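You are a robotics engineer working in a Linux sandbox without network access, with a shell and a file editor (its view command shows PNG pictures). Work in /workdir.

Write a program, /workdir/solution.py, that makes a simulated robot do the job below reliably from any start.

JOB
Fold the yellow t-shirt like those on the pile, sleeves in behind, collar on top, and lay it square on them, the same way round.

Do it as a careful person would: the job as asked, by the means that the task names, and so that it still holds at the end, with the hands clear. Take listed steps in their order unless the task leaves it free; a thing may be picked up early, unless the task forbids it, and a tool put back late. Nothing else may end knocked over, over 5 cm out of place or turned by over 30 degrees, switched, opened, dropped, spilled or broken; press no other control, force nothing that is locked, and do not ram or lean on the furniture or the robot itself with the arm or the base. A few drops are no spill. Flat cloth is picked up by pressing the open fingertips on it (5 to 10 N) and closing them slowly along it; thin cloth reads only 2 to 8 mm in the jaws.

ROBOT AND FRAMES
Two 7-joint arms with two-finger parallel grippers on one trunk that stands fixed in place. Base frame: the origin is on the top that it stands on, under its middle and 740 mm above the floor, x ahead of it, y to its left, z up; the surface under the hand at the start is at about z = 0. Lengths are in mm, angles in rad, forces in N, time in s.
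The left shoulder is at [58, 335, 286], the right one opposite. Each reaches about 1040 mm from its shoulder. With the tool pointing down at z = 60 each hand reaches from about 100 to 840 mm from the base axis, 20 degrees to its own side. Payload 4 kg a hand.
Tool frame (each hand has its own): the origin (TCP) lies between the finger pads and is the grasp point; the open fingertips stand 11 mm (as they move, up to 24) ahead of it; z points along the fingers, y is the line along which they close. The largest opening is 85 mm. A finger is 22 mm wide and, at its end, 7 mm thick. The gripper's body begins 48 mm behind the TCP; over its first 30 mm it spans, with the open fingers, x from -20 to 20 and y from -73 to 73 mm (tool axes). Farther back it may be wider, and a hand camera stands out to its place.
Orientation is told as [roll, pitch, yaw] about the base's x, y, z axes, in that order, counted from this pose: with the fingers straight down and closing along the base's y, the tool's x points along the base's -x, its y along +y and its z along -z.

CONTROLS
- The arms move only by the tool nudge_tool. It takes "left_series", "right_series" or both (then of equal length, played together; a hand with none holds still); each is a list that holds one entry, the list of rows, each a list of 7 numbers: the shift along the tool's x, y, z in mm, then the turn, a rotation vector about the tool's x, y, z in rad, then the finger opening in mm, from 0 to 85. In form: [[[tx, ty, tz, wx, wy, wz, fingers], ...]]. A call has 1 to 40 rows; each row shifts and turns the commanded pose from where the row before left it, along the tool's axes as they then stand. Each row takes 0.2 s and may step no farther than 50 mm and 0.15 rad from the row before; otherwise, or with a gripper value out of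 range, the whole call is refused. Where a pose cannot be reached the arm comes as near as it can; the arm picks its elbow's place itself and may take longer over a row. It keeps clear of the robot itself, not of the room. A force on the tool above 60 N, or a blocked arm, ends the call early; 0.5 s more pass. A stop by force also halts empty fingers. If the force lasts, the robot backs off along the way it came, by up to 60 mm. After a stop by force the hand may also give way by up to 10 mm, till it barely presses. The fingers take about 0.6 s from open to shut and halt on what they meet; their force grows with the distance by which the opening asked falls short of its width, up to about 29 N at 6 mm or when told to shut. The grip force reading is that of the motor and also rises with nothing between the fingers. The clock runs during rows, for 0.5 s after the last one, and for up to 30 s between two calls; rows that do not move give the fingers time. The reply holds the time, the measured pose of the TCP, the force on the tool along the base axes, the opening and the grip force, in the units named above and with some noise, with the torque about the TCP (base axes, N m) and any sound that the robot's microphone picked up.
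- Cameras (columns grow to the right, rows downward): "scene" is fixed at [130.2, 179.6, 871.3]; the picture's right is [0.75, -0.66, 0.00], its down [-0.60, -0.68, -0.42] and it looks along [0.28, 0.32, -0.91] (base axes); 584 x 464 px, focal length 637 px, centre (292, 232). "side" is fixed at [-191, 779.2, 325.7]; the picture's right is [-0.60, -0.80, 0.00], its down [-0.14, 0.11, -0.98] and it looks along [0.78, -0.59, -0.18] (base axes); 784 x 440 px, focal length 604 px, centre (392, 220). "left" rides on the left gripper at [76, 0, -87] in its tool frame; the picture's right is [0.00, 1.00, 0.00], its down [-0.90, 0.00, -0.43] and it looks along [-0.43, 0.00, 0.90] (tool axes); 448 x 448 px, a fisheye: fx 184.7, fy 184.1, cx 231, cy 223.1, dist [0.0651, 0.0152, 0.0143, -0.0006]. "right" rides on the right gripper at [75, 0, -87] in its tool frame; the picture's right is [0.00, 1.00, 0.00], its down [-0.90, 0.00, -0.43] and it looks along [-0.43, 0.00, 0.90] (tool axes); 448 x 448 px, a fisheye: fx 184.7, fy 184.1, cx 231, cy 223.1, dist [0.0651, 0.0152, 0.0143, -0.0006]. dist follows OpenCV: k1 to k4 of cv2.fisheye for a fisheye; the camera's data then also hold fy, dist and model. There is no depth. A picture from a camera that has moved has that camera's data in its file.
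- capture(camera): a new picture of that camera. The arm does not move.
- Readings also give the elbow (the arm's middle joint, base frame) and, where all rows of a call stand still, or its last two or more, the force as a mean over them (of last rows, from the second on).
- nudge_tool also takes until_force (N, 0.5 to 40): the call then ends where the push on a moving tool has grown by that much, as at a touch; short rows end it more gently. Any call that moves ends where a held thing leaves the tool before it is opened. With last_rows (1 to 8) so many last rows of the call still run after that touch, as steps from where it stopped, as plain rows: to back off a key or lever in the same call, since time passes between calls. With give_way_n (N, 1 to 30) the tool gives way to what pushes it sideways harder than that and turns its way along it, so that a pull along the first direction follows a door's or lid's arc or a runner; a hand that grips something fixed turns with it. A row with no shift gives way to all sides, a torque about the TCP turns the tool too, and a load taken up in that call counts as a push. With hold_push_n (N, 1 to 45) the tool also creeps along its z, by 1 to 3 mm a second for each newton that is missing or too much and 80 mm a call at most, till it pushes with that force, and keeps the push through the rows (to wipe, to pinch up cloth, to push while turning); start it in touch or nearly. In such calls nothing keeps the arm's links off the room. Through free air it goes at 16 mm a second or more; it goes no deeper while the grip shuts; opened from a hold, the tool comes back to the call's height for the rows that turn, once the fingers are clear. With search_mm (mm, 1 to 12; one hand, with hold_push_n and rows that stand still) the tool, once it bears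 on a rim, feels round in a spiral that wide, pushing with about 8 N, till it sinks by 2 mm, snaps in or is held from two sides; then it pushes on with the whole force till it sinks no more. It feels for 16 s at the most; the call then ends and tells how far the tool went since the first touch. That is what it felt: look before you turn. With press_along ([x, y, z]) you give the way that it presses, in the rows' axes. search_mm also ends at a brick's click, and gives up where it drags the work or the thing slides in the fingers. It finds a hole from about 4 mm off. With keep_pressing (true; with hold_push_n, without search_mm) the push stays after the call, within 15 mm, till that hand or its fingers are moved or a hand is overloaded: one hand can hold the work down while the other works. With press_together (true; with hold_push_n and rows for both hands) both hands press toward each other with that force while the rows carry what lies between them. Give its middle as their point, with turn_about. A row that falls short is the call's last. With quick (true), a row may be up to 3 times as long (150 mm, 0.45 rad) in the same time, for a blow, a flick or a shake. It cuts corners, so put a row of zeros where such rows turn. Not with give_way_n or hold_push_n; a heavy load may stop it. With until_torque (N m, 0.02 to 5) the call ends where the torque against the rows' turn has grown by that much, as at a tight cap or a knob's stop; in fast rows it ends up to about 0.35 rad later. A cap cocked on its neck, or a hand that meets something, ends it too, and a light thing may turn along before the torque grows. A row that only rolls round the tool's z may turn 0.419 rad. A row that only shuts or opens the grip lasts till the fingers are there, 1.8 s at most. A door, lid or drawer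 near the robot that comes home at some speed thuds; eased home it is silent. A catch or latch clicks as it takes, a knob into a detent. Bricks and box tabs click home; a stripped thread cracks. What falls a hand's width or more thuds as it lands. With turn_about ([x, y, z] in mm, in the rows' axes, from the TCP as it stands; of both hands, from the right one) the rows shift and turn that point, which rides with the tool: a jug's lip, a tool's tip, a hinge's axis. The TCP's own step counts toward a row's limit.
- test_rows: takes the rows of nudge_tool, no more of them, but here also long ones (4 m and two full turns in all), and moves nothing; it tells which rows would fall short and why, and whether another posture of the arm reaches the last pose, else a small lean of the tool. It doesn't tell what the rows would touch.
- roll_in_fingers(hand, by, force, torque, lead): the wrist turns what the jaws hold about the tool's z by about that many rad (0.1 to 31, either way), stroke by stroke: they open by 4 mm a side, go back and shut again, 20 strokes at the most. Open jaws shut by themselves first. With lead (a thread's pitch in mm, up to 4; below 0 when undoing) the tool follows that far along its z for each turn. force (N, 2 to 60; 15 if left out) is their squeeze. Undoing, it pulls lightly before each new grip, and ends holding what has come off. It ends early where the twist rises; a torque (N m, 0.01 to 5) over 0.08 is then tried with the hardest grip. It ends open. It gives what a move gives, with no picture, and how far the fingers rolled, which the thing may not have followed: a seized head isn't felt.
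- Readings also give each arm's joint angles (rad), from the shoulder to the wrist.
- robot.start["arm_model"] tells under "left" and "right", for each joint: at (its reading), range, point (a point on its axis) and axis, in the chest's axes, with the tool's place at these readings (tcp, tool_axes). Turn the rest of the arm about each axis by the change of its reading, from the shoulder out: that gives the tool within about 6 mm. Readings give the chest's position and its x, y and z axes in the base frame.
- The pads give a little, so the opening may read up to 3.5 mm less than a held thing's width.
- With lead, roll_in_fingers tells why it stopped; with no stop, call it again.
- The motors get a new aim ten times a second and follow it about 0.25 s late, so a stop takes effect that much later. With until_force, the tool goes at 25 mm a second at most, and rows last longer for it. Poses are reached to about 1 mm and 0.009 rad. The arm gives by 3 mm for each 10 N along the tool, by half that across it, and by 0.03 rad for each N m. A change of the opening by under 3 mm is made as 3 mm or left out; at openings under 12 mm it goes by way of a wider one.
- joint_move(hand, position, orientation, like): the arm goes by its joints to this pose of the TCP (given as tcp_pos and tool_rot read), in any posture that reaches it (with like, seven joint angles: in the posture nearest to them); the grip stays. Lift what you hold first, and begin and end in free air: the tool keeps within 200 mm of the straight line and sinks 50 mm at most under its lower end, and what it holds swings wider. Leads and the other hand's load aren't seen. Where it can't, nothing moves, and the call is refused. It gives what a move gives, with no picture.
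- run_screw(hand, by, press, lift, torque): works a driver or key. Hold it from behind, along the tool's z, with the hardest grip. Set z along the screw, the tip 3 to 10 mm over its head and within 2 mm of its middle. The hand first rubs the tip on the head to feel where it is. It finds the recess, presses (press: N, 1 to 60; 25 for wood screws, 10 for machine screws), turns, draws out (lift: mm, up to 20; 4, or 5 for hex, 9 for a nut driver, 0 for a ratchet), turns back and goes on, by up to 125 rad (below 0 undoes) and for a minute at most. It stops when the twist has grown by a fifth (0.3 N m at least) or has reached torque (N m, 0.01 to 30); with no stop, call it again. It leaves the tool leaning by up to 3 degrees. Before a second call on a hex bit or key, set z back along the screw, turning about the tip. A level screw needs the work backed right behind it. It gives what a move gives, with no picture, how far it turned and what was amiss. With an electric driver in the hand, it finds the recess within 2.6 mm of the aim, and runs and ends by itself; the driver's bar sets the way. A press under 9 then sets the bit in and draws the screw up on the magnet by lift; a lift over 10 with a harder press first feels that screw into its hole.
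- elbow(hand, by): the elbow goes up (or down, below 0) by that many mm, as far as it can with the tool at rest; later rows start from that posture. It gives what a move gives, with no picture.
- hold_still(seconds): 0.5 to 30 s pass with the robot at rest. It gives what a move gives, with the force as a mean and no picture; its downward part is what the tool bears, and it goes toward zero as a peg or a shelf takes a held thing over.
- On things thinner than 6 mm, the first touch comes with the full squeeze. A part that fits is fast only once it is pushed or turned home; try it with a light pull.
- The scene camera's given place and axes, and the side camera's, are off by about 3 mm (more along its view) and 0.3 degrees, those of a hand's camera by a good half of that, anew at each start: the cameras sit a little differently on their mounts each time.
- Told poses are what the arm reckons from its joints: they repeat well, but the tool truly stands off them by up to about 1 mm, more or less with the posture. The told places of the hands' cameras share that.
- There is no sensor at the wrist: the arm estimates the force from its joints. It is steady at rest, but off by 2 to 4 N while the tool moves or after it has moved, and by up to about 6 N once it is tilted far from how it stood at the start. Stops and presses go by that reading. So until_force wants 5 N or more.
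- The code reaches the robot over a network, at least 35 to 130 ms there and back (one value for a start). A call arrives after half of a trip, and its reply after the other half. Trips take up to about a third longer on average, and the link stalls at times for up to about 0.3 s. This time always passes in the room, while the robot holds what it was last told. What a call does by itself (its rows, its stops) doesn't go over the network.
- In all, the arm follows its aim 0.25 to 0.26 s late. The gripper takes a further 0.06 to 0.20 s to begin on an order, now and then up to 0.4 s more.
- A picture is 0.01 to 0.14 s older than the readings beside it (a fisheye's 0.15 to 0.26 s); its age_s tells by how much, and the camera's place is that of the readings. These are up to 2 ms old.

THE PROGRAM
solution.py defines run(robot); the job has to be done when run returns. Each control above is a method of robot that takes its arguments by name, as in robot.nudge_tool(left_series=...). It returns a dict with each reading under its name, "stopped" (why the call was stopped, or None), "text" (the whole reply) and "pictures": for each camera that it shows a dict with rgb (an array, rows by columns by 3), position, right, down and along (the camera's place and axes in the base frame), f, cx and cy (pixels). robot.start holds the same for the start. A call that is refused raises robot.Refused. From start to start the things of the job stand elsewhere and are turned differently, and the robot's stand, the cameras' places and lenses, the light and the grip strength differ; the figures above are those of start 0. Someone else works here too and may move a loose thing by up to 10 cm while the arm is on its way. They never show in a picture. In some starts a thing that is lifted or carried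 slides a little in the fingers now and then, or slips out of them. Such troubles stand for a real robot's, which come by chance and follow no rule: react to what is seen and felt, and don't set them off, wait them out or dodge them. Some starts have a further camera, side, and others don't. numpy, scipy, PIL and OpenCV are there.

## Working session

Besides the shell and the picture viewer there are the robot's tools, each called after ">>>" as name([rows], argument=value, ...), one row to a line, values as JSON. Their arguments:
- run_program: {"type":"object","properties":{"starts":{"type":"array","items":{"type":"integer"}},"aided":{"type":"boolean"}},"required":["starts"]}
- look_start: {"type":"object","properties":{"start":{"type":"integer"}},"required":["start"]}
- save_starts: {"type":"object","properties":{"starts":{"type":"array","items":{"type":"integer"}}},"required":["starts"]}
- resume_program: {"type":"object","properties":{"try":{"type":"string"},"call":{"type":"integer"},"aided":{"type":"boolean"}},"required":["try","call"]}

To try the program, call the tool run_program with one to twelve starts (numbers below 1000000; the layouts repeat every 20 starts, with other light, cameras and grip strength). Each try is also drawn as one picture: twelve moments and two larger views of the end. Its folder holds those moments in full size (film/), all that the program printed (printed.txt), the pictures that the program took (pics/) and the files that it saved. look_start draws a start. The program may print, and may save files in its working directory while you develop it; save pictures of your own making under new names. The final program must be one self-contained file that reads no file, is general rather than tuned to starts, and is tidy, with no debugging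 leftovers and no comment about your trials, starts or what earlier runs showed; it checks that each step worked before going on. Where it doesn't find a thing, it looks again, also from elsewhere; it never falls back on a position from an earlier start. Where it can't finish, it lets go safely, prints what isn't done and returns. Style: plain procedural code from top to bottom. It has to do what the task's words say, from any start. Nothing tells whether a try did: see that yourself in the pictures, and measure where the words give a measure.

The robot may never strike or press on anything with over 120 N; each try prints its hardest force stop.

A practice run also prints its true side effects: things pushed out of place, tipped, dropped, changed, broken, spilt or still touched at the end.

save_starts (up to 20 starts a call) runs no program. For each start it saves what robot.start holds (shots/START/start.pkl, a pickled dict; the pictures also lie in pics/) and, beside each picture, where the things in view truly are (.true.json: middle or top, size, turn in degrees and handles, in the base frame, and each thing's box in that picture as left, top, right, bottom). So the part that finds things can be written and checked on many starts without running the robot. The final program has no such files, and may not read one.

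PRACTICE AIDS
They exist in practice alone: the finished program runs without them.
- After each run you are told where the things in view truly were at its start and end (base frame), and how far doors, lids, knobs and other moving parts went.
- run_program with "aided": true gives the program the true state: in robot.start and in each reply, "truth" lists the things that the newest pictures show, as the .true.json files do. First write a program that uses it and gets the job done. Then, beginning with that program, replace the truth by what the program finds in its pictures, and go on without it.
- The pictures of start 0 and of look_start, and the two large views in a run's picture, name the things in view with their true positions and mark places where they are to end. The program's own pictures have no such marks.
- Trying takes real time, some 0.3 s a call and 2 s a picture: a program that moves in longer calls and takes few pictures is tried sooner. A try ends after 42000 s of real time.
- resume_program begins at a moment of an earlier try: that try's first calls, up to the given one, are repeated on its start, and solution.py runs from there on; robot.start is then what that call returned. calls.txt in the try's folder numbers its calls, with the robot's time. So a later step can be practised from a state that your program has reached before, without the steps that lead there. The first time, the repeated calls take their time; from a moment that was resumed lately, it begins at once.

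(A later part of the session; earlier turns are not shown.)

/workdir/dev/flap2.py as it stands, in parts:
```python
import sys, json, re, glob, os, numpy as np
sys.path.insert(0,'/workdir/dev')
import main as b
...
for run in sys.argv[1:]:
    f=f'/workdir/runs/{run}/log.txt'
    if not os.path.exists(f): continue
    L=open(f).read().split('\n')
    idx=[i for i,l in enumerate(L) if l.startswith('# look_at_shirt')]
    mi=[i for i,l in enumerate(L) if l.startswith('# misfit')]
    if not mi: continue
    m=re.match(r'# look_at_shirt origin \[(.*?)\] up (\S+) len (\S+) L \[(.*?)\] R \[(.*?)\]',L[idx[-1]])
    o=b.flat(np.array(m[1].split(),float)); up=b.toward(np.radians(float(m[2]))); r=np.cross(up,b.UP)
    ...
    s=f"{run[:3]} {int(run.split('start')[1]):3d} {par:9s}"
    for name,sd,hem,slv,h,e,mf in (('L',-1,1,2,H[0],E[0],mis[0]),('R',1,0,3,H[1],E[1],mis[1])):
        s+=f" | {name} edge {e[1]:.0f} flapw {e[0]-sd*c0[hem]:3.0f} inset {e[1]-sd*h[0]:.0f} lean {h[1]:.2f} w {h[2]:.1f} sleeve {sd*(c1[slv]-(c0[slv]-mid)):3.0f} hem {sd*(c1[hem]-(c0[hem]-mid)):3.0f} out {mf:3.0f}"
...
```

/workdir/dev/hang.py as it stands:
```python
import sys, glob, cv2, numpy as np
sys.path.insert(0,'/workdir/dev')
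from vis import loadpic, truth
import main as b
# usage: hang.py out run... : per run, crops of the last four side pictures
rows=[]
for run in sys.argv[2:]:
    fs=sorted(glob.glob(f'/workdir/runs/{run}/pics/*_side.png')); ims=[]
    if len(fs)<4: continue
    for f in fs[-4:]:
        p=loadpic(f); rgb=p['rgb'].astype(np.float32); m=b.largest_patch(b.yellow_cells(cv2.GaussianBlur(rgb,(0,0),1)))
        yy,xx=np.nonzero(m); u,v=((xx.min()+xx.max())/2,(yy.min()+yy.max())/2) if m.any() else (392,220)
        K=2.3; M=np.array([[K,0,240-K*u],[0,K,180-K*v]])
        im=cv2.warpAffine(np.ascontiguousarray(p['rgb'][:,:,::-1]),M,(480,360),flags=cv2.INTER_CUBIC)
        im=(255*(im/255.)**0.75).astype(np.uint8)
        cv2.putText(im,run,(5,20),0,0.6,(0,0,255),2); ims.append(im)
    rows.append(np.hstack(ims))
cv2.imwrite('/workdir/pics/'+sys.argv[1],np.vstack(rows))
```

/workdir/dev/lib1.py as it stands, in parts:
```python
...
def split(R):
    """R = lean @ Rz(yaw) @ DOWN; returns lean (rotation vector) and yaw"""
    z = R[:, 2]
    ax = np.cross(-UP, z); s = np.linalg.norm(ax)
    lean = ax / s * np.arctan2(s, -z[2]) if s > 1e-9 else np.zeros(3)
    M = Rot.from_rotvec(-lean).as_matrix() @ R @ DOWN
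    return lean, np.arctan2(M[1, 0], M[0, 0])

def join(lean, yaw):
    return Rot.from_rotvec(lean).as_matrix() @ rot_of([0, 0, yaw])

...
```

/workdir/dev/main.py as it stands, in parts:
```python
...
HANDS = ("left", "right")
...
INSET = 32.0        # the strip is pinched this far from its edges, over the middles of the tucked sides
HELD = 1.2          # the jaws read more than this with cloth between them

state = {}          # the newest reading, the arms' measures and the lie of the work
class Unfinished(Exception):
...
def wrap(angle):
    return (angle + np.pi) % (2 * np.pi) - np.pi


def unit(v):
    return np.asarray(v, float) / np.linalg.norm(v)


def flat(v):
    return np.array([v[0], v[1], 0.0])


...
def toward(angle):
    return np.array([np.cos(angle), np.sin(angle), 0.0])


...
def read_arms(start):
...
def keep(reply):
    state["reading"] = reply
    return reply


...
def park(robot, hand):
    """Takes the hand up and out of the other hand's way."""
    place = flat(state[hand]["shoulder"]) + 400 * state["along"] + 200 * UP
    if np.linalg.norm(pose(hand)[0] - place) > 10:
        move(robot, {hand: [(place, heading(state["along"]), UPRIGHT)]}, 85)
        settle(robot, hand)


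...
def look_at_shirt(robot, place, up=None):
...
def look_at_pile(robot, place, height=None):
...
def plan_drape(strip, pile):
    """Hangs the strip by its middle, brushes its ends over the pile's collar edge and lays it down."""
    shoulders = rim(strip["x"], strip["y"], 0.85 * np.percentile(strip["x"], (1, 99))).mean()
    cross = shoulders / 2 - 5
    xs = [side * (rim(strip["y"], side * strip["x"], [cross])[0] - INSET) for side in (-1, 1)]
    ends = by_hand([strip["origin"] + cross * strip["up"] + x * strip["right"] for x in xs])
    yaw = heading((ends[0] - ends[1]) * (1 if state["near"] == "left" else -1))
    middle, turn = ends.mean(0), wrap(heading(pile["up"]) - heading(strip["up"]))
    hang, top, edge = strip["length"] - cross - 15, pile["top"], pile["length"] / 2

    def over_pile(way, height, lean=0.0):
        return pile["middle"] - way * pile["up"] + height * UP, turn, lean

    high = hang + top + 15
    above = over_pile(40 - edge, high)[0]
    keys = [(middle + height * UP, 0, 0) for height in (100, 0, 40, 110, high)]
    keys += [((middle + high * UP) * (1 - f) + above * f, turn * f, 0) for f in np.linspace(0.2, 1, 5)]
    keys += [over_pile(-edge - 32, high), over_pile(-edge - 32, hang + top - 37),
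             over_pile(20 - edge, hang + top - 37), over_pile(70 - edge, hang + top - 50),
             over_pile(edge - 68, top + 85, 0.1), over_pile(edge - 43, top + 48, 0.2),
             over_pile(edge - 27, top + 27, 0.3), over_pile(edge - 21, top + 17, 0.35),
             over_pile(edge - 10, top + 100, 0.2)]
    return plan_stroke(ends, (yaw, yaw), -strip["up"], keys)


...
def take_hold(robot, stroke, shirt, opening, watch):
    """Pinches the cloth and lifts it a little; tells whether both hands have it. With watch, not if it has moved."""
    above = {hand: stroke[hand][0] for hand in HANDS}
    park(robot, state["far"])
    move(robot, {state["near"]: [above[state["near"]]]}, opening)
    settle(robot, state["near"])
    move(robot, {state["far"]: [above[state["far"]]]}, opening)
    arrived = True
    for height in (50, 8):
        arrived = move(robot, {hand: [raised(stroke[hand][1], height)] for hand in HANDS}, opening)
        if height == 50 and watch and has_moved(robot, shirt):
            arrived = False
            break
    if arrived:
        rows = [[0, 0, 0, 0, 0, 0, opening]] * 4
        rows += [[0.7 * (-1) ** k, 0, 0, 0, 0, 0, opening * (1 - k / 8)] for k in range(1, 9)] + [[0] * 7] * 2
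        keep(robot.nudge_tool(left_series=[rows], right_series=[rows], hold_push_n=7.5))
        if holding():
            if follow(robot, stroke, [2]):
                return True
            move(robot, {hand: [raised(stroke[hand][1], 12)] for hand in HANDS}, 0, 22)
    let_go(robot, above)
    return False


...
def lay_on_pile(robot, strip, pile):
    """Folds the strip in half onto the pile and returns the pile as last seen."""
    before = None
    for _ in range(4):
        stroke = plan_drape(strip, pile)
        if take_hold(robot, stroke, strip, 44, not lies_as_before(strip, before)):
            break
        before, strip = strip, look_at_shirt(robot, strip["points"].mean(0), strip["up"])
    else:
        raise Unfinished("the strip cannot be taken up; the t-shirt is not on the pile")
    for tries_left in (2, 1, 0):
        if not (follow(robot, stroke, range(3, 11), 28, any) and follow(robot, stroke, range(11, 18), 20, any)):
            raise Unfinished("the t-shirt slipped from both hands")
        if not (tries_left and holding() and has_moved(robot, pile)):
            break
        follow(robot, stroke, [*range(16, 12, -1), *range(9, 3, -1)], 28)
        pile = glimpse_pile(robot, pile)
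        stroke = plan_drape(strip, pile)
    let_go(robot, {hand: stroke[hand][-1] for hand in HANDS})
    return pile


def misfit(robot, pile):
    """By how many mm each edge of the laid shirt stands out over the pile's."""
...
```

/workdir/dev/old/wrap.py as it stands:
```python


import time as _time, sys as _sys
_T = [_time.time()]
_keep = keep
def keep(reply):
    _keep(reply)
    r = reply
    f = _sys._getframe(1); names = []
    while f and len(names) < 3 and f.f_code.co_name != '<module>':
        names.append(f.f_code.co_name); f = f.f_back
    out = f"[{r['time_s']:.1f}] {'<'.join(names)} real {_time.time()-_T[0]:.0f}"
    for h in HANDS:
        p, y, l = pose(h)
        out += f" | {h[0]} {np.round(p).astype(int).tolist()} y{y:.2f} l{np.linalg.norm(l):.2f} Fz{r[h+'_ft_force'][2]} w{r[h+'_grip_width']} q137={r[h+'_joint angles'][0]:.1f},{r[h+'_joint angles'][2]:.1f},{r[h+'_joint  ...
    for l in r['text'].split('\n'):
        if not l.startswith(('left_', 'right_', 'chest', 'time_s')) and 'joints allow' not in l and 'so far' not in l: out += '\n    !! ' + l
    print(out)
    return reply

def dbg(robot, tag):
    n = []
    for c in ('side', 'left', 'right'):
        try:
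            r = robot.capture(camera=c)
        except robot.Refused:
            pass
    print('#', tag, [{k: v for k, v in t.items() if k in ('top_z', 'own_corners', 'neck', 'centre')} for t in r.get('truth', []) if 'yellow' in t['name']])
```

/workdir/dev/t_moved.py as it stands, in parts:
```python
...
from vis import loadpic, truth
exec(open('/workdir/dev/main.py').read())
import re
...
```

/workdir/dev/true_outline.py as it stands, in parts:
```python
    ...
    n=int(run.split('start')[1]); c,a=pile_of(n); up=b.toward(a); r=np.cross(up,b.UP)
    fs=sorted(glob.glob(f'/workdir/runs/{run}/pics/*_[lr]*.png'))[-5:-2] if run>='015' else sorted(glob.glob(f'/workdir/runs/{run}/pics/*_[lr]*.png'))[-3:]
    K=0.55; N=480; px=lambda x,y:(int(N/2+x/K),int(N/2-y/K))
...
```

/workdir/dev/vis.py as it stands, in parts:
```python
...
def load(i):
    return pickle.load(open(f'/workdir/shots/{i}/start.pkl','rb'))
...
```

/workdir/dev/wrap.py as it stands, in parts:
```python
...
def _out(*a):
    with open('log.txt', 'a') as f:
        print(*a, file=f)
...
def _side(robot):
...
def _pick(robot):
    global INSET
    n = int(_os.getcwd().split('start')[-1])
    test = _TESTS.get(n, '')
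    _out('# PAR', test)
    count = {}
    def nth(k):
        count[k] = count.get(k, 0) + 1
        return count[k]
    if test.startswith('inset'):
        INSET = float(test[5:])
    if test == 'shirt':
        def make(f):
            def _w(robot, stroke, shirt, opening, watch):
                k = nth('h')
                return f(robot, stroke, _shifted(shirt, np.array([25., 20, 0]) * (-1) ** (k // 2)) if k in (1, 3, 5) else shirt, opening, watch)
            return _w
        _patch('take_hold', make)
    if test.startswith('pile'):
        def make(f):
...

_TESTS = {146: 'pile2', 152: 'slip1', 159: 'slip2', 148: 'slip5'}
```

```bash
cd /workdir; sed -i "s/('L',-1,1,2,/('L',-1,0,3,/; s/('R',1,0,3,/('R',1,1,2,/" dev/flap2.py; python dev/flap2.py $(cd runs; ls -d 012* 013* 014*)
```

```text
012  40 0.0       | L edge 73 flapw  43 inset 17 lean 0.34 w 4.3 sleeve  35 hem  28 out  16 | R edge 74 flapw  46 inset 20 lean 0.10 w 7.0 sleeve  36 hem   6 out  -5
012  41 6.0       | L edge 67 flapw  40 inset 17 lean 0.17 w 8.4 sleeve  23 hem  16 out  14 | R edge 79 flapw  48 inset 20 lean 0.23 w 8.4 sleeve  52 hem   7 out  -7
012  42 12.0      | L edge 62 flapw  33 inset 16 lean 0.14 w 8.4 sleeve  14 hem  19 out   9 | R edge 88 flapw  48 inset 20 lean 0.23 w 7.6 sleeve  46 hem  17 out  -4
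012  45 12.0      | L edge 66 flapw  46 inset 17 lean 0.18 w 8.4 sleeve  -1 hem   9 out -10 | R edge 83 flapw  44 inset 19 lean 0.20 w 8.7 sleeve  68 hem   9 out  -4
012  46 6.0       | L edge 65 flapw  49 inset 17 lean 0.20 w 6.0 sleeve  40 hem  45 out  15 | R edge 82 flapw  50 inset 21 lean 0.22 w 8.0 sleeve  48 hem  16 out  10
012  49 12.0      | L edge 58 flapw  38 inset 18 lean 0.34 w 5.6 sleeve   1 hem  72 out  15 | R edge 82 flapw  52 inset 19 lean 0.12 w 7.2 sleeve  51 hem  10 out  -4
012  50 6.0       | L edge 65 flapw  43 inset 17 lean 0.33 w 4.8 sleeve  30 hem  51 out  20 | R edge 88 flapw  43 inset 18 lean 0.01 w 8.0 sleeve  32 hem   8 out  -0
012  52 6.0       | L edge 63 flapw  44 inset 17 lean 0.19 w 6.8 sleeve  11 hem  18 out  13 | R edge 90 flapw  40 inset 19 lean 0.16 w 6.8 sleeve  56 hem  10 out  12
012  53 0.0       | L edge 73 flapw  52 inset 17 lean 0.23 w 6.7 sleeve  20 hem  16 out   8 | R edge 70 flapw  48 inset 22 lean 0.21 w 7.5 sleeve  28 hem  10 out   7
012  55 0.0       | L edge 69 flapw  40 inset 17 lean 0.19 w 7.6 sleeve  31 hem  17 out   9 | R edge 79 flapw  53 inset 20 lean 0.21 w 7.6 sleeve  18 hem  24 out  -2
012  58 0.0       | L edge 70 flapw  36 inset 16 lean 0.19 w 8.0 sleeve   3 hem   6 out   2 | R edge 77 flapw  53 inset 20 lean 0.20 w 8.0 sleeve  27 hem  17 out  -4
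012  59 0.0       | L edge 75 flapw  24 inset 18 lean 0.26 w 8.3 sleeve  20 hem  17 out  12 | R edge 75 flapw  46 inset 20 lean 0.12 w 7.5 sleeve  21 hem  16 out   3
013 100 (32, 32)  | L edge 70 flapw  46 inset 32 lean 0.43 w 7.6 sleeve   8 hem  20 out   2 | R edge 75 flapw  55 inset 34 lean 0.23 w 7.6 sleeve  30 hem  14 out   8
013 113 (32, 32)  | L edge 65 flapw  38 inset 34 lean 0.37 w 6.0 sleeve  12 hem  17 out   4 | R edge 73 flapw  64 inset 36 lean 0.33 w 6.9 sleeve  18 hem  22 out   0
013 115 (32, 32)  | L edge 67 flapw  52 inset 33 lean 0.32 w 7.6 sleeve  13 hem  20 out   6 | R edge 76 flapw  58 inset 35 lean 0.34 w 6.8 sleeve  37 hem   9 out   3
013 119 (32, 32)  | L edge 72 flapw  46 inset 33 lean 0.34 w 7.9 sleeve   4 hem  28 out   3 | R edge 73 flapw  49 inset 37 lean 0.32 w 7.6 sleeve  26 hem   4 out   2
013  60 (24, 24)  | L edge 72 flapw  43 inset 27 lean 0.38 w 5.9 sleeve  44 hem  51 out  21 | R edge 73 flapw  49 inset 27 lean 0.17 w 6.7 sleeve  61 hem   4 out -11
013  73 (24, 24)  | L edge 71 flapw  40 inset 25 lean 0.28 w 7.3 sleeve  31 hem  28 out  14 | R edge 75 flapw  51 inset 27 lean 0.26 w 5.9 sleeve  32 hem  24 out   3
013  75 (24, 24)  | L edge 75 flapw  51 inset 25 lean 0.26 w 7.7 sleeve  10 hem  15 out   0 | R edge 69 flapw  49 inset 26 lean 0.27 w 7.3 sleeve  18 hem  -1 out   1
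013  79 (24, 24)  | L edge 86 flapw  46 inset 24 lean 0.26 w 6.0 sleeve  62 hem  36 out  11 | R edge 71 flapw  50 inset 28 lean 0.19 w 8.0 sleeve  70 hem   9 out   8
013  80 (16, 34)  | L edge 68 flapw  43 inset 35 lean 0.39 w 6.7 sleeve   0 hem  47 out  11 | R edge 78 flapw  45 inset 19 lean 0.15 w 6.3 sleeve  43 hem  13 out   2
013  93 (16, 34)  | L edge 69 flapw  50 inset 35 lean 0.29 w 7.9 sleeve   8 hem   4 out   7 | R edge 76 flapw  53 inset 17 lean 0.25 w 7.9 sleeve  23 hem  34 out  -3
013  95 (16, 34)  | L edge 68 flapw  46 inset 36 lean 0.28 w 7.7 sleeve  -7 hem  -1 out   2 | R edge 74 flapw  53 inset 19 lean 0.29 w 7.2 sleeve  43 hem  58 out   7
013  99 (16, 34)  | L edge 67 flapw  48 inset 34 lean 0.28 w 8.0 sleeve  -4 hem   9 out   7 | R edge 76 flapw  55 inset 19 lean 0.28 w 7.2 sleeve  62 hem  53 out   2
014 120 inset38   | L edge 84 flapw  45 inset 39 lean 0.46 w 7.6 sleeve   7 hem  46 out   8 | R edge 65 flapw  50 inset 43 lean 0.25 w 7.6 sleeve  42 hem   3 out   1
014 123 shirt     | L edge 66 flapw  49 inset 33 lean 0.33 w 7.6 sleeve  13 hem  17 out   3 | R edge 78 flapw  58 inset 35 lean 0.32 w 6.5 sleeve  35 hem  47 out   8
014 124 slip4     | L edge 72 flapw  44 inset 34 lean 0.31 w 8.4 sleeve  17 hem  14 out   9 | R edge 77 flapw  57 inset 37 lean 0.30 w 8.0 sleeve  23 hem  33 out   4
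014 125 pile1     | L edge 79 flapw  45 inset 34 lean 0.31 w 6.8 sleeve  48 hem  42 out  12 | R edge 71 flapw  44 inset 36 lean 0.30 w 7.2 sleeve  42 hem   6 out   5
014 126 pile2     | L edge 70 flapw  44 inset 32 lean 0.33 w 8.4 sleeve   4 hem  35 out   4 | R edge 74 flapw  57 inset 38 lean 0.33 w 8.4 sleeve  20 hem  17 out   1
014 127 shirt     | L edge 73 flapw  45 inset 33 lean 0.42 w 7.3 sleeve   2 hem  31 out   0 | R edge 68 flapw  52 inset 35 lean 0.25 w 7.3 sleeve  47 hem   1 out  -4
014 129 inset38   | L edge 69 flapw  54 inset 39 lean 0.45 w 5.2 sleeve  28 hem  21 out   9 | R edge 80 flapw  47 inset 40 lean 0.26 w 6.8 sleeve  21 hem   1 out   0
014 130 inset38   | L edge 81 flapw  43 inset 38 lean 0.47 w 7.6 sleeve  49 hem  44 out  16 | R edge 70 flapw  44 inset 42 lean 0.23 w 5.6 sleeve  35 hem  -9 out   1
014 134 inset38   | L edge 72 flapw  49 inset 39 lean 0.56 w 6.0 sleeve -11 hem  22 out  -4 | R edge 67 flapw  48 inset 42 lean 0.23 w 6.8 sleeve  43 hem  27 out   8
014 136 slip3     | L edge 74 flapw  49 inset 33 lean 0.30 w 8.5 sleeve  59 hem  18 out   7 | R edge 73 flapw  46 inset 37 lean 0.33 w 8.1 sleeve  62 hem -63 out -29
```

```bash
cd /workdir; python - <<'E'
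p='/workdir/dev/main.py'; s=open(p).read()
def rep(a,b):
    global s
    assert s.count(a)==1,(s.count(a),a)
    s=s.replace(a,b)
rep('''HELD = 1.2 ''','''GATHER = 44.0       # so much of the strip's length is drawn up between the fingers
PRESS = 7.5         # the fingertips press on the cloth with this force
HELD = 1.2 ''')
rep('hold_push_n=7.5','hold_push_n=PRESS')
rep('stroke, strip, 44,','stroke, strip, GATHER,')
rep('''    hang, top, edge = strip["length"] - cross - 15, pile["top"], pile["length"] / 2
''','''    hang, top, edge = strip["length"] - cross - GATHER / 2 + 7, pile["top"], pile["length"] / 2
    end = edge - GATHER / 2
''')
rep('''over_pile(edge - 68, top + 85, 0.1), over_pile(edge - 43, top + 48, 0.2),
             over_pile(edge - 27, top + 27, 0.3), over_pile(edge - 21, top + 17, 0.35),
             over_pile(edge - 10, top + 100, 0.2)]''','''over_pile(end - 46, top + 85, 0.1), over_pile(end - 21, top + 48, 0.2),
             over_pile(end - 5, top + 27, 0.3), over_pile(end + 1, top + 17, 0.35), over_pile(end + 12, top + 100, 0.2)]''')
open(p,'w').write(s)
E
cat > dev/mkresume.py <<'E'
import sys, re, pickle, json, numpy as np
sys.path.insert(0,'/workdir/dev')
import main as b
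from vis import load
# prints the resume call and writes the set-up of each run into dev/resume_data.py
data={}
for run in sys.argv[1:]:
    n=int(run.split('start')[1]); L=open(f'/workdir/runs/{run}/log.txt').read().split('\n')
    i=[k for k,l in enumerate(L) if '] move<let_go<fold_sides' in l][-1]; t=float(L[i][1:L[i].index(']')])
    calls=[l.split() for l in open(f'/workdir/runs/{run}/calls.txt')]
    call=min((c for c in calls if c[0].isdigit()),key=lambda c:abs(float(c[1])-t))
    m=re.match(r'# look_at_shirt origin \[(.*?)\] up (\S+)',[l for l in L[i:] if l.startswith('# look_at_shirt')][0])
    o=b.flat(np.array(m[1].split(),float)); up=b.toward(np.radians(float(m[2])))
    p=re.findall(r'# look_at_pile middle \[(.*?)\] dir \S+ size \S+ \S+ top (\S+)','\n'.join(L))[0]
    b.read_arms(load(n%20))
    data[n]=dict(place=(o+175*up).tolist(),up=up.tolist(),pile=[*map(float,p[0].split()),0],height=float(p[1])-8,
                 arms={h:{k:(v.tolist() if hasattr(v,'tolist') else v) for k,v in b.state[h].items()} for h in b.HANDS})
    print(run,call)
open('/workdir/dev/resume_data.py','w').write('_RESUME = '+repr(data)+'\n')
E
cat > dev/wrap_resume.py <<'E'

def run(robot):
    name = _os.path.basename(_os.getcwd())
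    k, n = int(name[:3]), int(name.split('start')[1].split('_')[0])
    par = _EXP.get(k, {})
    _out('# PAR', ' '.join('%s=%s' % kv for kv in par.items()) or 'base')
    globals().update(par)
    d = _RESUME[n]
    for h in HANDS:
        state[h] = {k: np.array(v) if isinstance(v, list) else v for k, v in d['arms'][h].items()}
    keep(robot.hold_still(seconds=0.5))
    sign = np.sign(d['place'][1])
    state['near'], state['far'] = HANDS if sign > 0 else HANDS[::-1]
    state['along'] = unit((1, sign, 0))
    _side(robot)
    strip = look_at_shirt(robot, np.array(d['place']), np.array(d['up']))
    park(robot, state['near'])
    pile = lay_on_pile(robot, strip, look_at_pile(robot, np.array(d['pile']), d['height']))
    print(par, misfit(robot, pile).round())
E
python dev/mkresume.py 015_start140 015_start157 014_start125 014_start130 013_start60 013_start79
cat > dev/exp.py <<'E'
_EXP = {16: {}, 17: dict(GATHER=64.0), 18: dict(GATHER=64.0, PRESS=10.0), 19: dict(GATHER=44.0, INSET=24.0)}
E
cat dev/main.py dev/wrap.py dev/resume_data.py dev/exp.py dev/wrap_resume.py > solution.py
```

```text
015_start140 ['59', '97.8', 's', 'nudge_tool']
015_start157 ['59', '95.4', 's', 'nudge_tool']
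014_start125 ['57', '91.7', 's', 'nudge_tool']
014_start130 ['55', '95.0', 's', 'nudge_tool']
013_start60 ['62', '95.7', 's', 'nudge_tool']
013_start79 ['56', '95.0', 's', 'nudge_tool']
```

>>> resume_program(try="015_start140", call=59, aided=true)

```text
start 140: the program ran to its end; ended at 171 s after 46 calls; force stops 0; side effects: none; picture: runs/016_start140/film.png
truly, at the start (base frame, mm): yellow t-shirt middle [484.0, 409.0, 2.0], its own corners (two of the hem, then the upper outer ends) [[426.0, 627.0, 2.0], [258.0, 417.0, 4.0], [422.0, 191.0, 3.0], [683.0, 517.0, 3.0]], the middle of its top edge [610.0, 308.0, 2.0], 100% lying open; folded blue t-shirt middle [147.0, 190.0, 30.0], turned -140.0 degrees; folded green t-shirt middle [152.0, 183.0, 10.0], turned -143.0 degrees
truly, at the end (base frame, mm): yellow t-shirt middle [145.0, 194.0, 53.0], its own corners (two of the hem, then the upper outer ends) [[264.0, 187.0, 38.0], [154.0, 116.0, 47.0], [185.0, 187.0, 45.0], [204.0, 150.0, 42.0]], the middle of its top edge [191.0, 114.0, 42.0], 31% lying open; folded blue t-shirt middle [147.0, 190.0, 30.0], turned -140.0 degrees; folded green t-shirt middle [152.0, 183.0, 10.0], turned -143.0 degrees
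{} [22.  1.  2.  7.]
```

>>> resume_program(try="015_start140", call=59, aided=true)

```text
start 140: the program ran to its end; ended at 164 s after 46 calls; force stops 0; side effects: none; picture: runs/017_start140/film.png
truly, at the start (base frame, mm): yellow t-shirt middle [484.0, 409.0, 2.0], its own corners (two of the hem, then the upper outer ends) [[426.0, 627.0, 2.0], [258.0, 417.0, 4.0], [422.0, 191.0, 3.0], [683.0, 517.0, 3.0]], the middle of its top edge [610.0, 308.0, 2.0], 100% lying open; folded blue t-shirt middle [147.0, 190.0, 30.0], turned -140.0 degrees; folded green t-shirt middle [152.0, 183.0, 10.0], turned -143.0 degrees
truly, at the end (base frame, mm): yellow t-shirt middle [136.0, 195.0, 54.0], its own corners (two of the hem, then the upper outer ends) [[215.0, 167.0, 51.0], [161.0, 128.0, 51.0], [196.0, 176.0, 55.0], [135.0, 142.0, 57.0]], the middle of its top edge [190.0, 123.0, 42.0], 28% lying open; folded blue t-shirt middle [147.0, 190.0, 30.0], turned -140.0 degrees; folded green t-shirt middle [152.0, 183.0, 10.0], turned -143.0 degrees
{'GATHER': 64.0} [-4.  4.  6.  0.]
```

>>> resume_program(try="015_start140", call=59, aided=true)

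```text
start 140: the program ran to its end; ended at 165 s after 47 calls; force stops 0; side effects: none; picture: runs/018_start140/film.png
truly, at the start (base frame, mm): yellow t-shirt middle [484.0, 409.0, 2.0], its own corners (two of the hem, then the upper outer ends) [[426.0, 627.0, 2.0], [258.0, 417.0, 4.0], [422.0, 191.0, 3.0], [683.0, 517.0, 3.0]], the middle of its top edge [610.0, 308.0, 2.0], 100% lying open; folded blue t-shirt middle [147.0, 190.0, 30.0], turned -140.0 degrees; folded green t-shirt middle [152.0, 183.0, 10.0], turned -143.0 degrees
truly, at the end (base frame, mm): yellow t-shirt middle [136.0, 198.0, 54.0], its own corners (two of the hem, then the upper outer ends) [[202.0, 161.0, 50.0], [167.0, 131.0, 50.0], [195.0, 195.0, 58.0], [126.0, 150.0, 54.0]], the middle of its top edge [192.0, 127.0, 42.0], 28% lying open; folded blue t-shirt middle [147.0, 190.0, 30.0], turned -140.0 degrees; folded green t-shirt middle [152.0, 183.0, 10.0], turned -143.0 degrees
{'GATHER': 64.0, 'PRESS': 10.0} [-6. -0. 10. -1.]
```

>>> resume_program(try="015_start140", call=59, aided=true)

```text
start 140: the program ran to its end; ended at 173 s after 46 calls; force stops 0; side effects: none; picture: runs/019_start140/film.png
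truly, at the start (base frame, mm): yellow t-shirt middle [484.0, 409.0, 2.0], its own corners (two of the hem, then the upper outer ends) [[426.0, 627.0, 2.0], [258.0, 417.0, 4.0], [422.0, 191.0, 3.0], [683.0, 517.0, 3.0]], the middle of its top edge [610.0, 308.0, 2.0], 100% lying open; folded blue t-shirt middle [147.0, 190.0, 30.0], turned -140.0 degrees; folded green t-shirt middle [152.0, 183.0, 10.0], turned -143.0 degrees
truly, at the end (base frame, mm): yellow t-shirt middle [137.0, 198.0, 53.0], its own corners (two of the hem, then the upper outer ends) [[225.0, 168.0, 49.0], [160.0, 123.0, 49.0], [168.0, 167.0, 45.0], [138.0, 149.0, 59.0]], the middle of its top edge [198.0, 135.0, 42.0], 29% lying open; folded blue t-shirt middle [147.0, 190.0, 30.0], turned -140.0 degrees; folded green t-shirt middle [152.0, 183.0, 10.0], turned -143.0 degrees
{'GATHER': 44.0, 'INSET': 24.0} [ 5. -6.  9.  0.]
```

```bash
cd /workdir; R=$(cd runs; ls -d 01[6-9]_*); python dev/flap2.py $R; python dev/hang.py h.png $R
```

```text
016 140 base      | L edge 71 flapw  48 inset 32 lean 0.39 w 7.4 sleeve  60 hem  64 out  22 | R edge 74 flapw  43 inset 35 lean 0.27 w 8.2 sleeve  31 hem   9 out   1
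017 140 GATHER=64.0 | L edge 70 flapw  48 inset 32 lean 0.37 w 6.6 sleeve   3 hem  14 out  -4 | R edge 76 flapw  43 inset 36 lean 0.28 w 9.0 sleeve  29 hem  -5 out   4
018 140 GATHER=64.0 PRESS=10.0 | L edge 72 flapw  47 inset 33 lean 0.36 w 7.0 sleeve   2 hem   1 out  -6 | R edge 75 flapw  43 inset 38 lean 0.29 w 8.2 sleeve  17 hem -12 out  -0
019 140 GATHER=44.0 INSET=24.0 | L edge 70 flapw  48 inset 25 lean 0.34 w 8.2 sleeve   9 hem  21 out   5 | R edge 76 flapw  43 inset 27 lean 0.20 w 8.6 sleeve  57 hem   0 out  -6
```

View /workdir/pics/h.png

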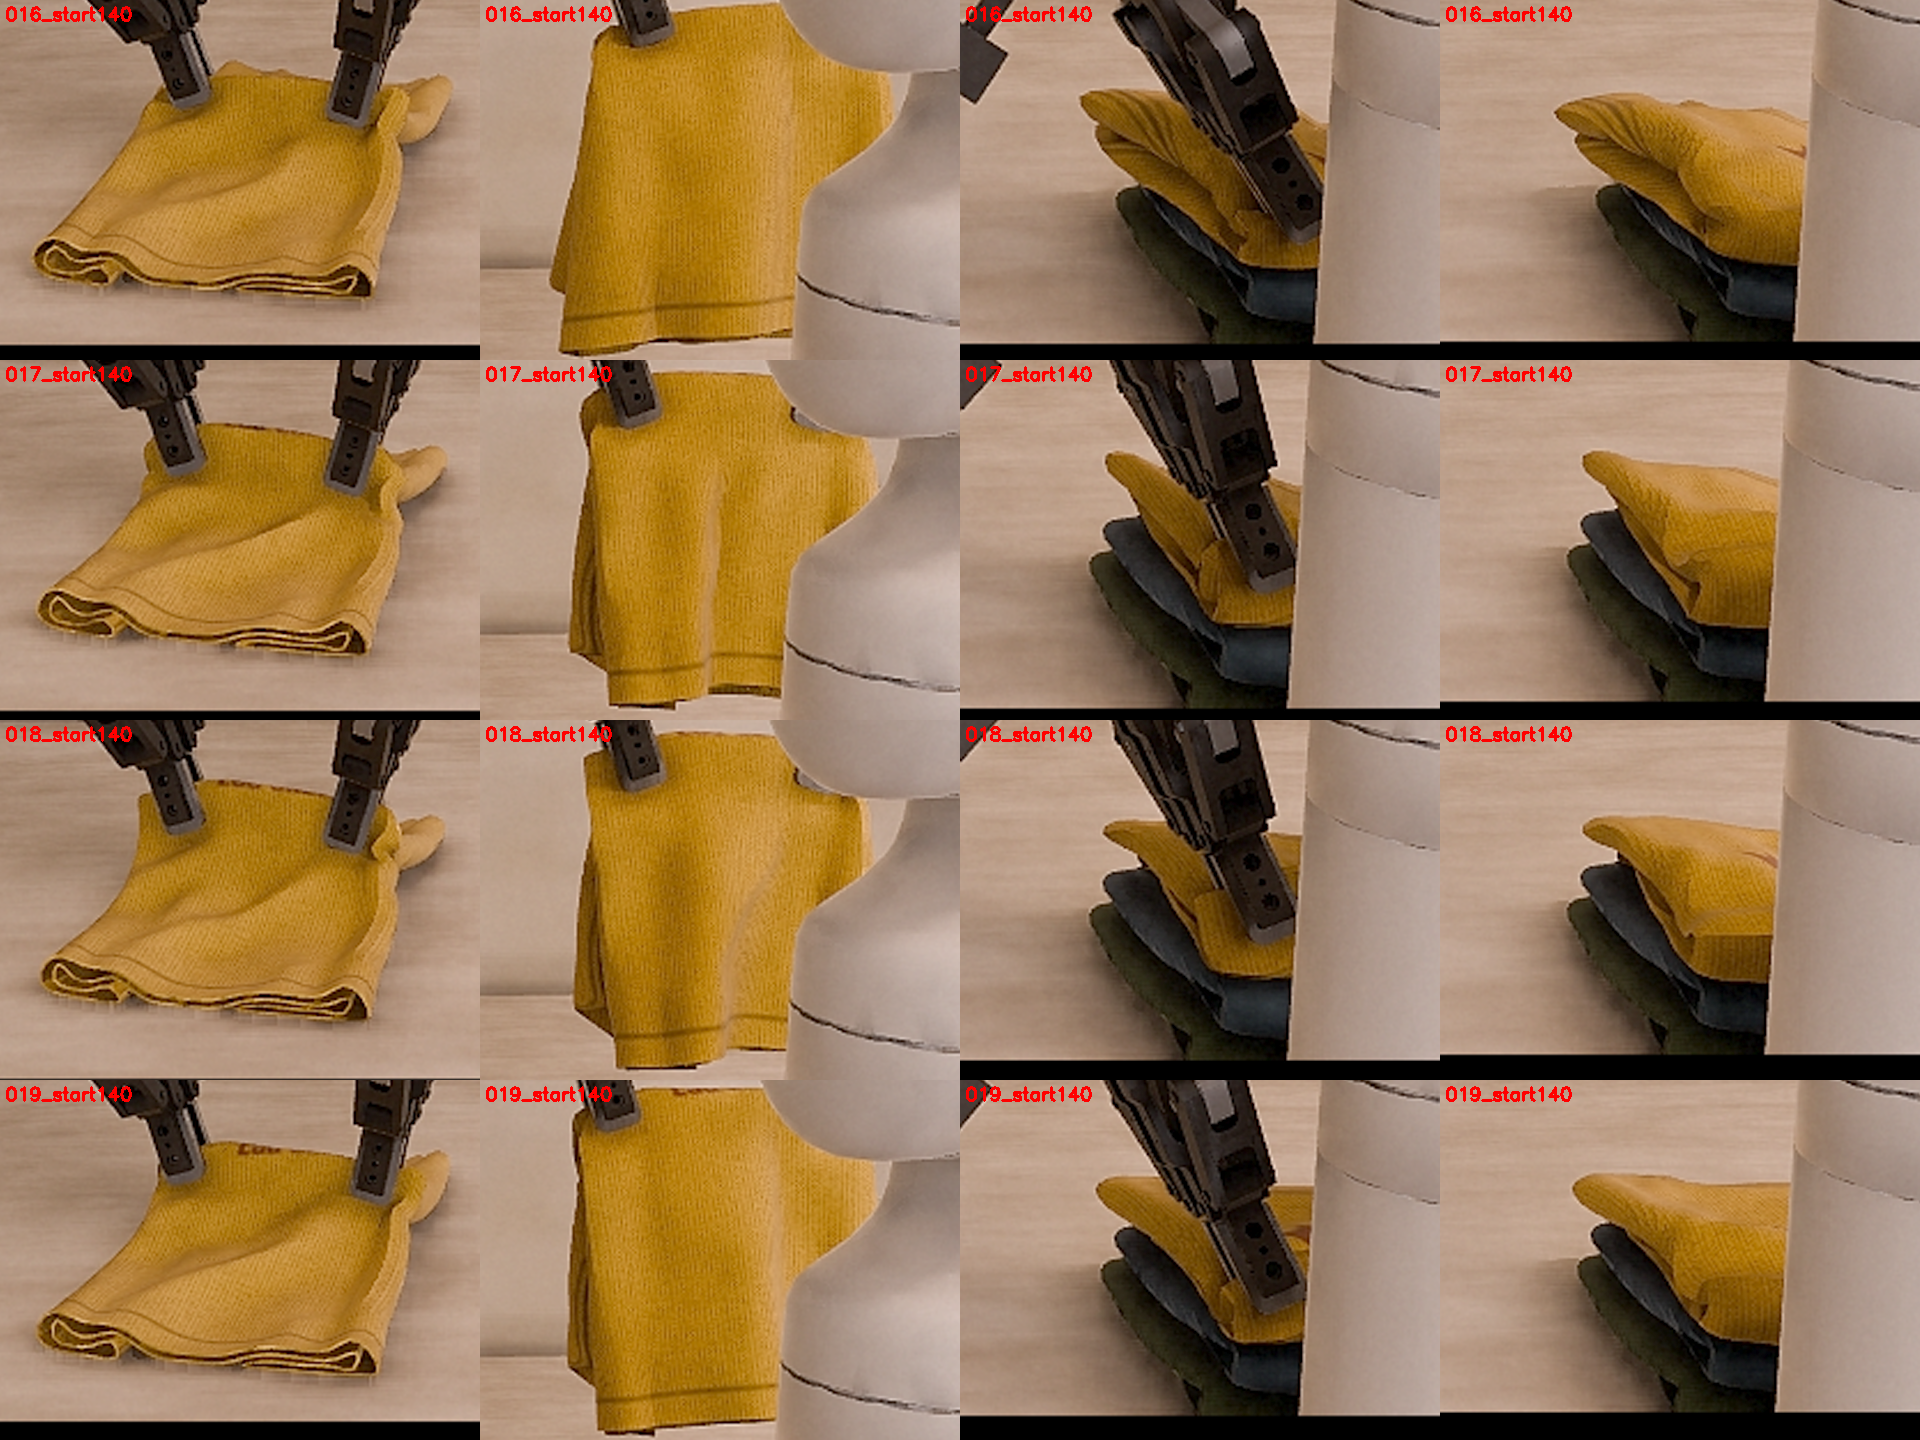

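```bash
cd /workdir; sed -i "s#if run>='015' else#if run[:3]=='015' or run[:3]>='020' else#" dev/true_outline.py; R=$(cd runs; ls -d 01[6-9]_*); python dev/true_outline.py f.png $R | cut -c1-190; grep -h 'follow<lay' runs/01[6-9]_*/log.txt | cut -c1-170
```

```text
start140 base L [ 72  79  88 101 101] R [75 78 82 87 82] | L+24 R+6 T+7 B+3 193x188 top 77 mid [-1, -4] neck [15, 87] own [[-88, 78], [42, 61], [-27, 27], [-18, 67]]
start140 GATHER=64.0 L [70 70 74 78 81] R [76 77 78 87 87] | L-1 R+6 T+1 B+3 169x183 top 76 mid [5, -11] neck [10, 79] own [[-37, 61], [29, 56], [-29, 42], [40, 29]]
start140 GATHER=64.0 PRESS=10.0 L [68 69 73 76 81] R [74 71 78 82 82] | L+0 R+2 T-1 B+8 165x185 top 76 mid [3, -13] neck [6, 77] own [[-23, 58], [23, 58], [-40, 27], [42, 17]]
start140 GATHER=44.0 INSET=24.0 L [71 78 83 87 85] R [76 77 78 79 73] | L+7 R-2 T+0 B+8 168x186 top 72 mid [3, -13] neck [-4, 75] own [[-46, 67], [33, 60], [-1, 31], [33, 26]]
[143.8] move<follow<lay_on_pile real 572 | l [253, 126, 225] y0.70 l0.37 Fz0.6 w3.1 q137=0.5,0.0,-1.0 | r [192, 74, 226] y0.71 l0.27 Fz0.6 w7.4 q137=1.8,0.5,-0.7
[148.1] move<follow<lay_on_pile real 616 | l [132, 270, 56] y0.71 l0.60 Fz3.2 w3.1 q137=0.1,0.2,-0.3 | r [70, 219, 56] y0.71 l0.26 Fz1.7 w7.4 q137=1.8,0.3,-0.7
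[138.7] move<follow<lay_on_pile real 167 | l [253, 128, 217] y0.70 l0.35 Fz1.4 w6.6 q137=0.5,0.0,-1.0 | r [191, 73, 215] y0.70 l0.29 Fz-0.2 w9.0 q137=1.9,0.6,-0.7
[142.9] move<follow<lay_on_pile real 222 | l [138, 264, 56] y0.70 l0.51 Fz4.7 w6.6 q137=0.4,0.1,-0.6 | r [76, 212, 56] y0.70 l0.22 Fz1.8 w9.0 q137=1.8,0.3,-0.7
[139.7] move<follow<lay_on_pile real 202 | l [254, 127, 215] y0.70 l0.34 Fz0.4 w7.0 q137=0.5,0.0,-1.0 | r [191, 73, 215] y0.71 l0.29 Fz-0.4 w8.2 q137=1.9,0.6,-0.7
[143.8] move<follow<lay_on_pile real 255 | l [139, 264, 57] y0.71 l0.52 Fz4.1 w7.0 q137=0.4,0.2,-0.6 | r [76, 210, 56] y0.70 l0.22 Fz2.0 w8.2 q137=1.8,0.3,-0.7
[144.6] move<follow<lay_on_pile real 215 | l [261, 131, 226] y0.70 l0.33 Fz1.0 w7.0 q137=0.4,0.0,-1.0 | r [186, 68, 227] y0.71 l0.19 Fz0.5 w8.6 q137=1.7,0.5,-0.6
[148.8] move<follow<lay_on_pile real 262 | l [137, 277, 57] y0.71 l0.53 Fz3.6 w7.4 q137=0.3,0.1,-0.6 | r [63, 213, 56] y0.71 l0.22 Fz2.2 w8.6 q137=1.8,0.3,-0.7
```

View /workdir/pics/f.png

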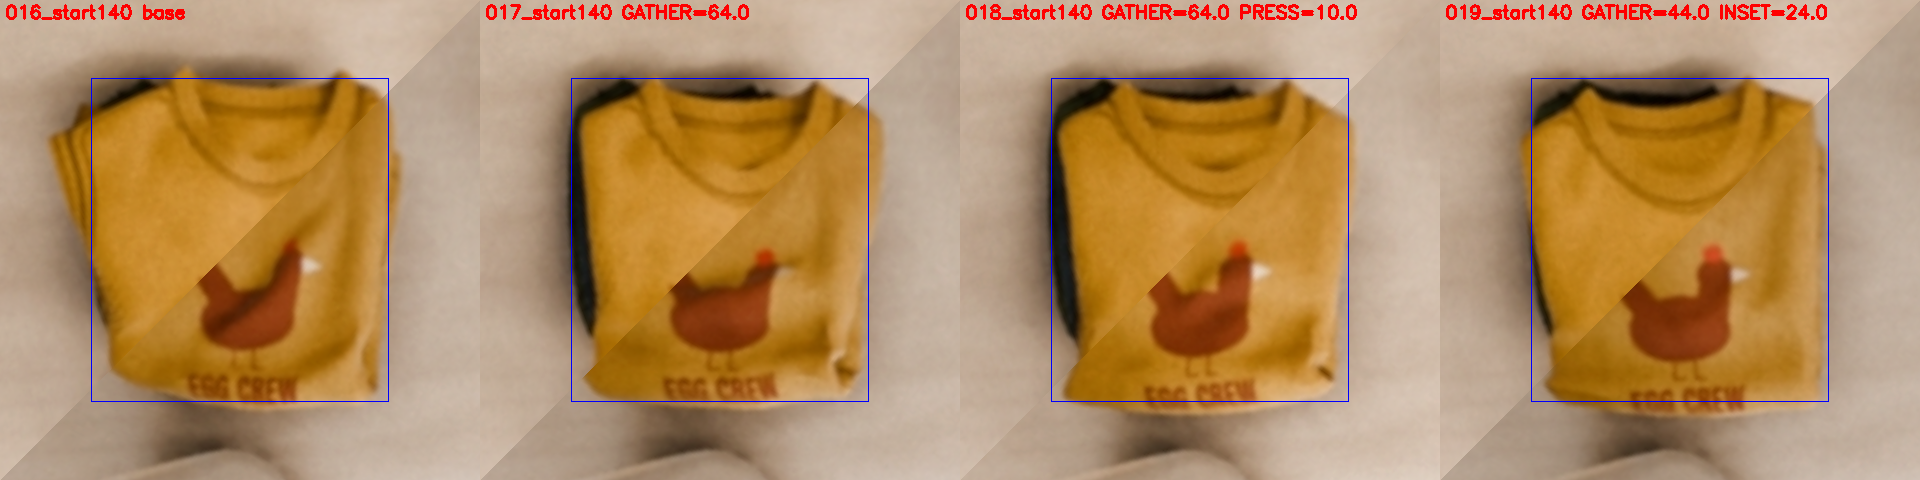

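```bash
cd /workdir; python - <<'E'
p='/workdir/dev/main.py'; s=open(p).read()
s=s.replace('GATHER = 44.0 ','GATHER = 64.0 ').replace('PRESS = 7.5 ','PRESS = 9.0 ')
open(p,'w').write(s)
p='/workdir/dev/wrap.py'; s=open(p).read()
s=s.replace("""    if test.startswith('inset'):
        INSET = float(test[5:])
""","""    for kv in test.split():
        if '=' in kv: globals()[kv.split('=')[0]] = float(kv.split('=')[1])
""")
i=s.index('_TESTS = {')
s=s[:i]+"_TESTS = {**{n: 'GATHER=78' for n in (170, 177, 179, 166)}, **{n: 'GATHER=64 INSET=27' for n in (180, 185, 173)}}\n"
open(p,'w').write(s)
E
cat dev/main.py dev/wrap.py > solution.py; grep '^#' runs/015_start148/log.txt | cut -c1-170
```

```text
# cwd /workdir/runs/015_start148 ['scene', 'right', 'left', 'side']
# PAR slip5
# look_at_pile middle [176. 180.] dir -166.9 size 167 178 top 33
# look_at_shirt origin [371. 553.] up -51.6 len 348 L [130. 131. 151.] R [132. 133. 151.] max 211 211
# choose_shift [ 16. -64.   0.]
# look_at_shirt origin [385. 488.] up -51.2 len 348 L [134. 134. 156.] R [127. 128. 145.] max 212 206
# choose_shift None
# has_moved False
# follow (True, 2, [5.7, 4.5])
# slip made
# take_hold (False, [27.6, 27.9])
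# look_at_shirt origin [349. 464.] up -48.0 len 353 L [158. 148. 183.] R [55. 54. 61.] max 219 136
# choose_shift None
# has_moved False
# follow (True, 2, [2.4, 2.1])
# take_hold (True, [2.4, 2.1])
# follow (True, 5, [2.4, 2.1])
# follow (True, 11, [2.1, 2.1])
# look_at_shirt origin [372. 419.] up -64.5 len 339 L [111. 118. 119.] R [91. 97. 80.] max 176 100
# choose_shift None
# has_moved False
# follow (True, 2, [4.8, 3.9])
# take_hold (True, [4.8, 3.9])
# follow (True, 5, [4.8, 3.9])
# follow (True, 11, [4.8, 3.9])
# look_at_shirt origin [353. 401.] up -63.3 len 340 L [105. 114. 114.] R [78. 86. 76.] max 171 86
# has_moved False
# follow (True, 2, [3.9, 4.8])
# take_hold (True, [3.9, 4.8])
# follow (True, 5, [3.9, 4.8])
# follow (True, 11, [3.9, 4.8])
# look_at_shirt origin [419. 434.] up -72.2 len 350 L [34. 49. 70.] R [105. 130.  96.] max 75 141
# has_moved False
# follow (True, 2, [3.6, 6.9])
# take_hold (True, [3.6, 6.9])
# follow (True, 5, [3.3, 6.9])
# follow (True, 11, [3.3, 6.9])
# look_at_shirt origin [413. 430.] up -74.3 len 350 L [54. 59. 72.] R [75. 80. 75.] max 86 90
# look_at_pile middle [176. 179.] dir -166.1 size 167 178 top 33
# has_moved False
# follow (True, 2, [6.3, 6.3])
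# take_hold (True, [6.3, 6.3])
# follow (True, 10, [6.3, 6.3])
# follow (True, 17, [4.5, 6.3])
# has_moved False
# misfit [15. -0.  3.  4.]
# has_moved False
```

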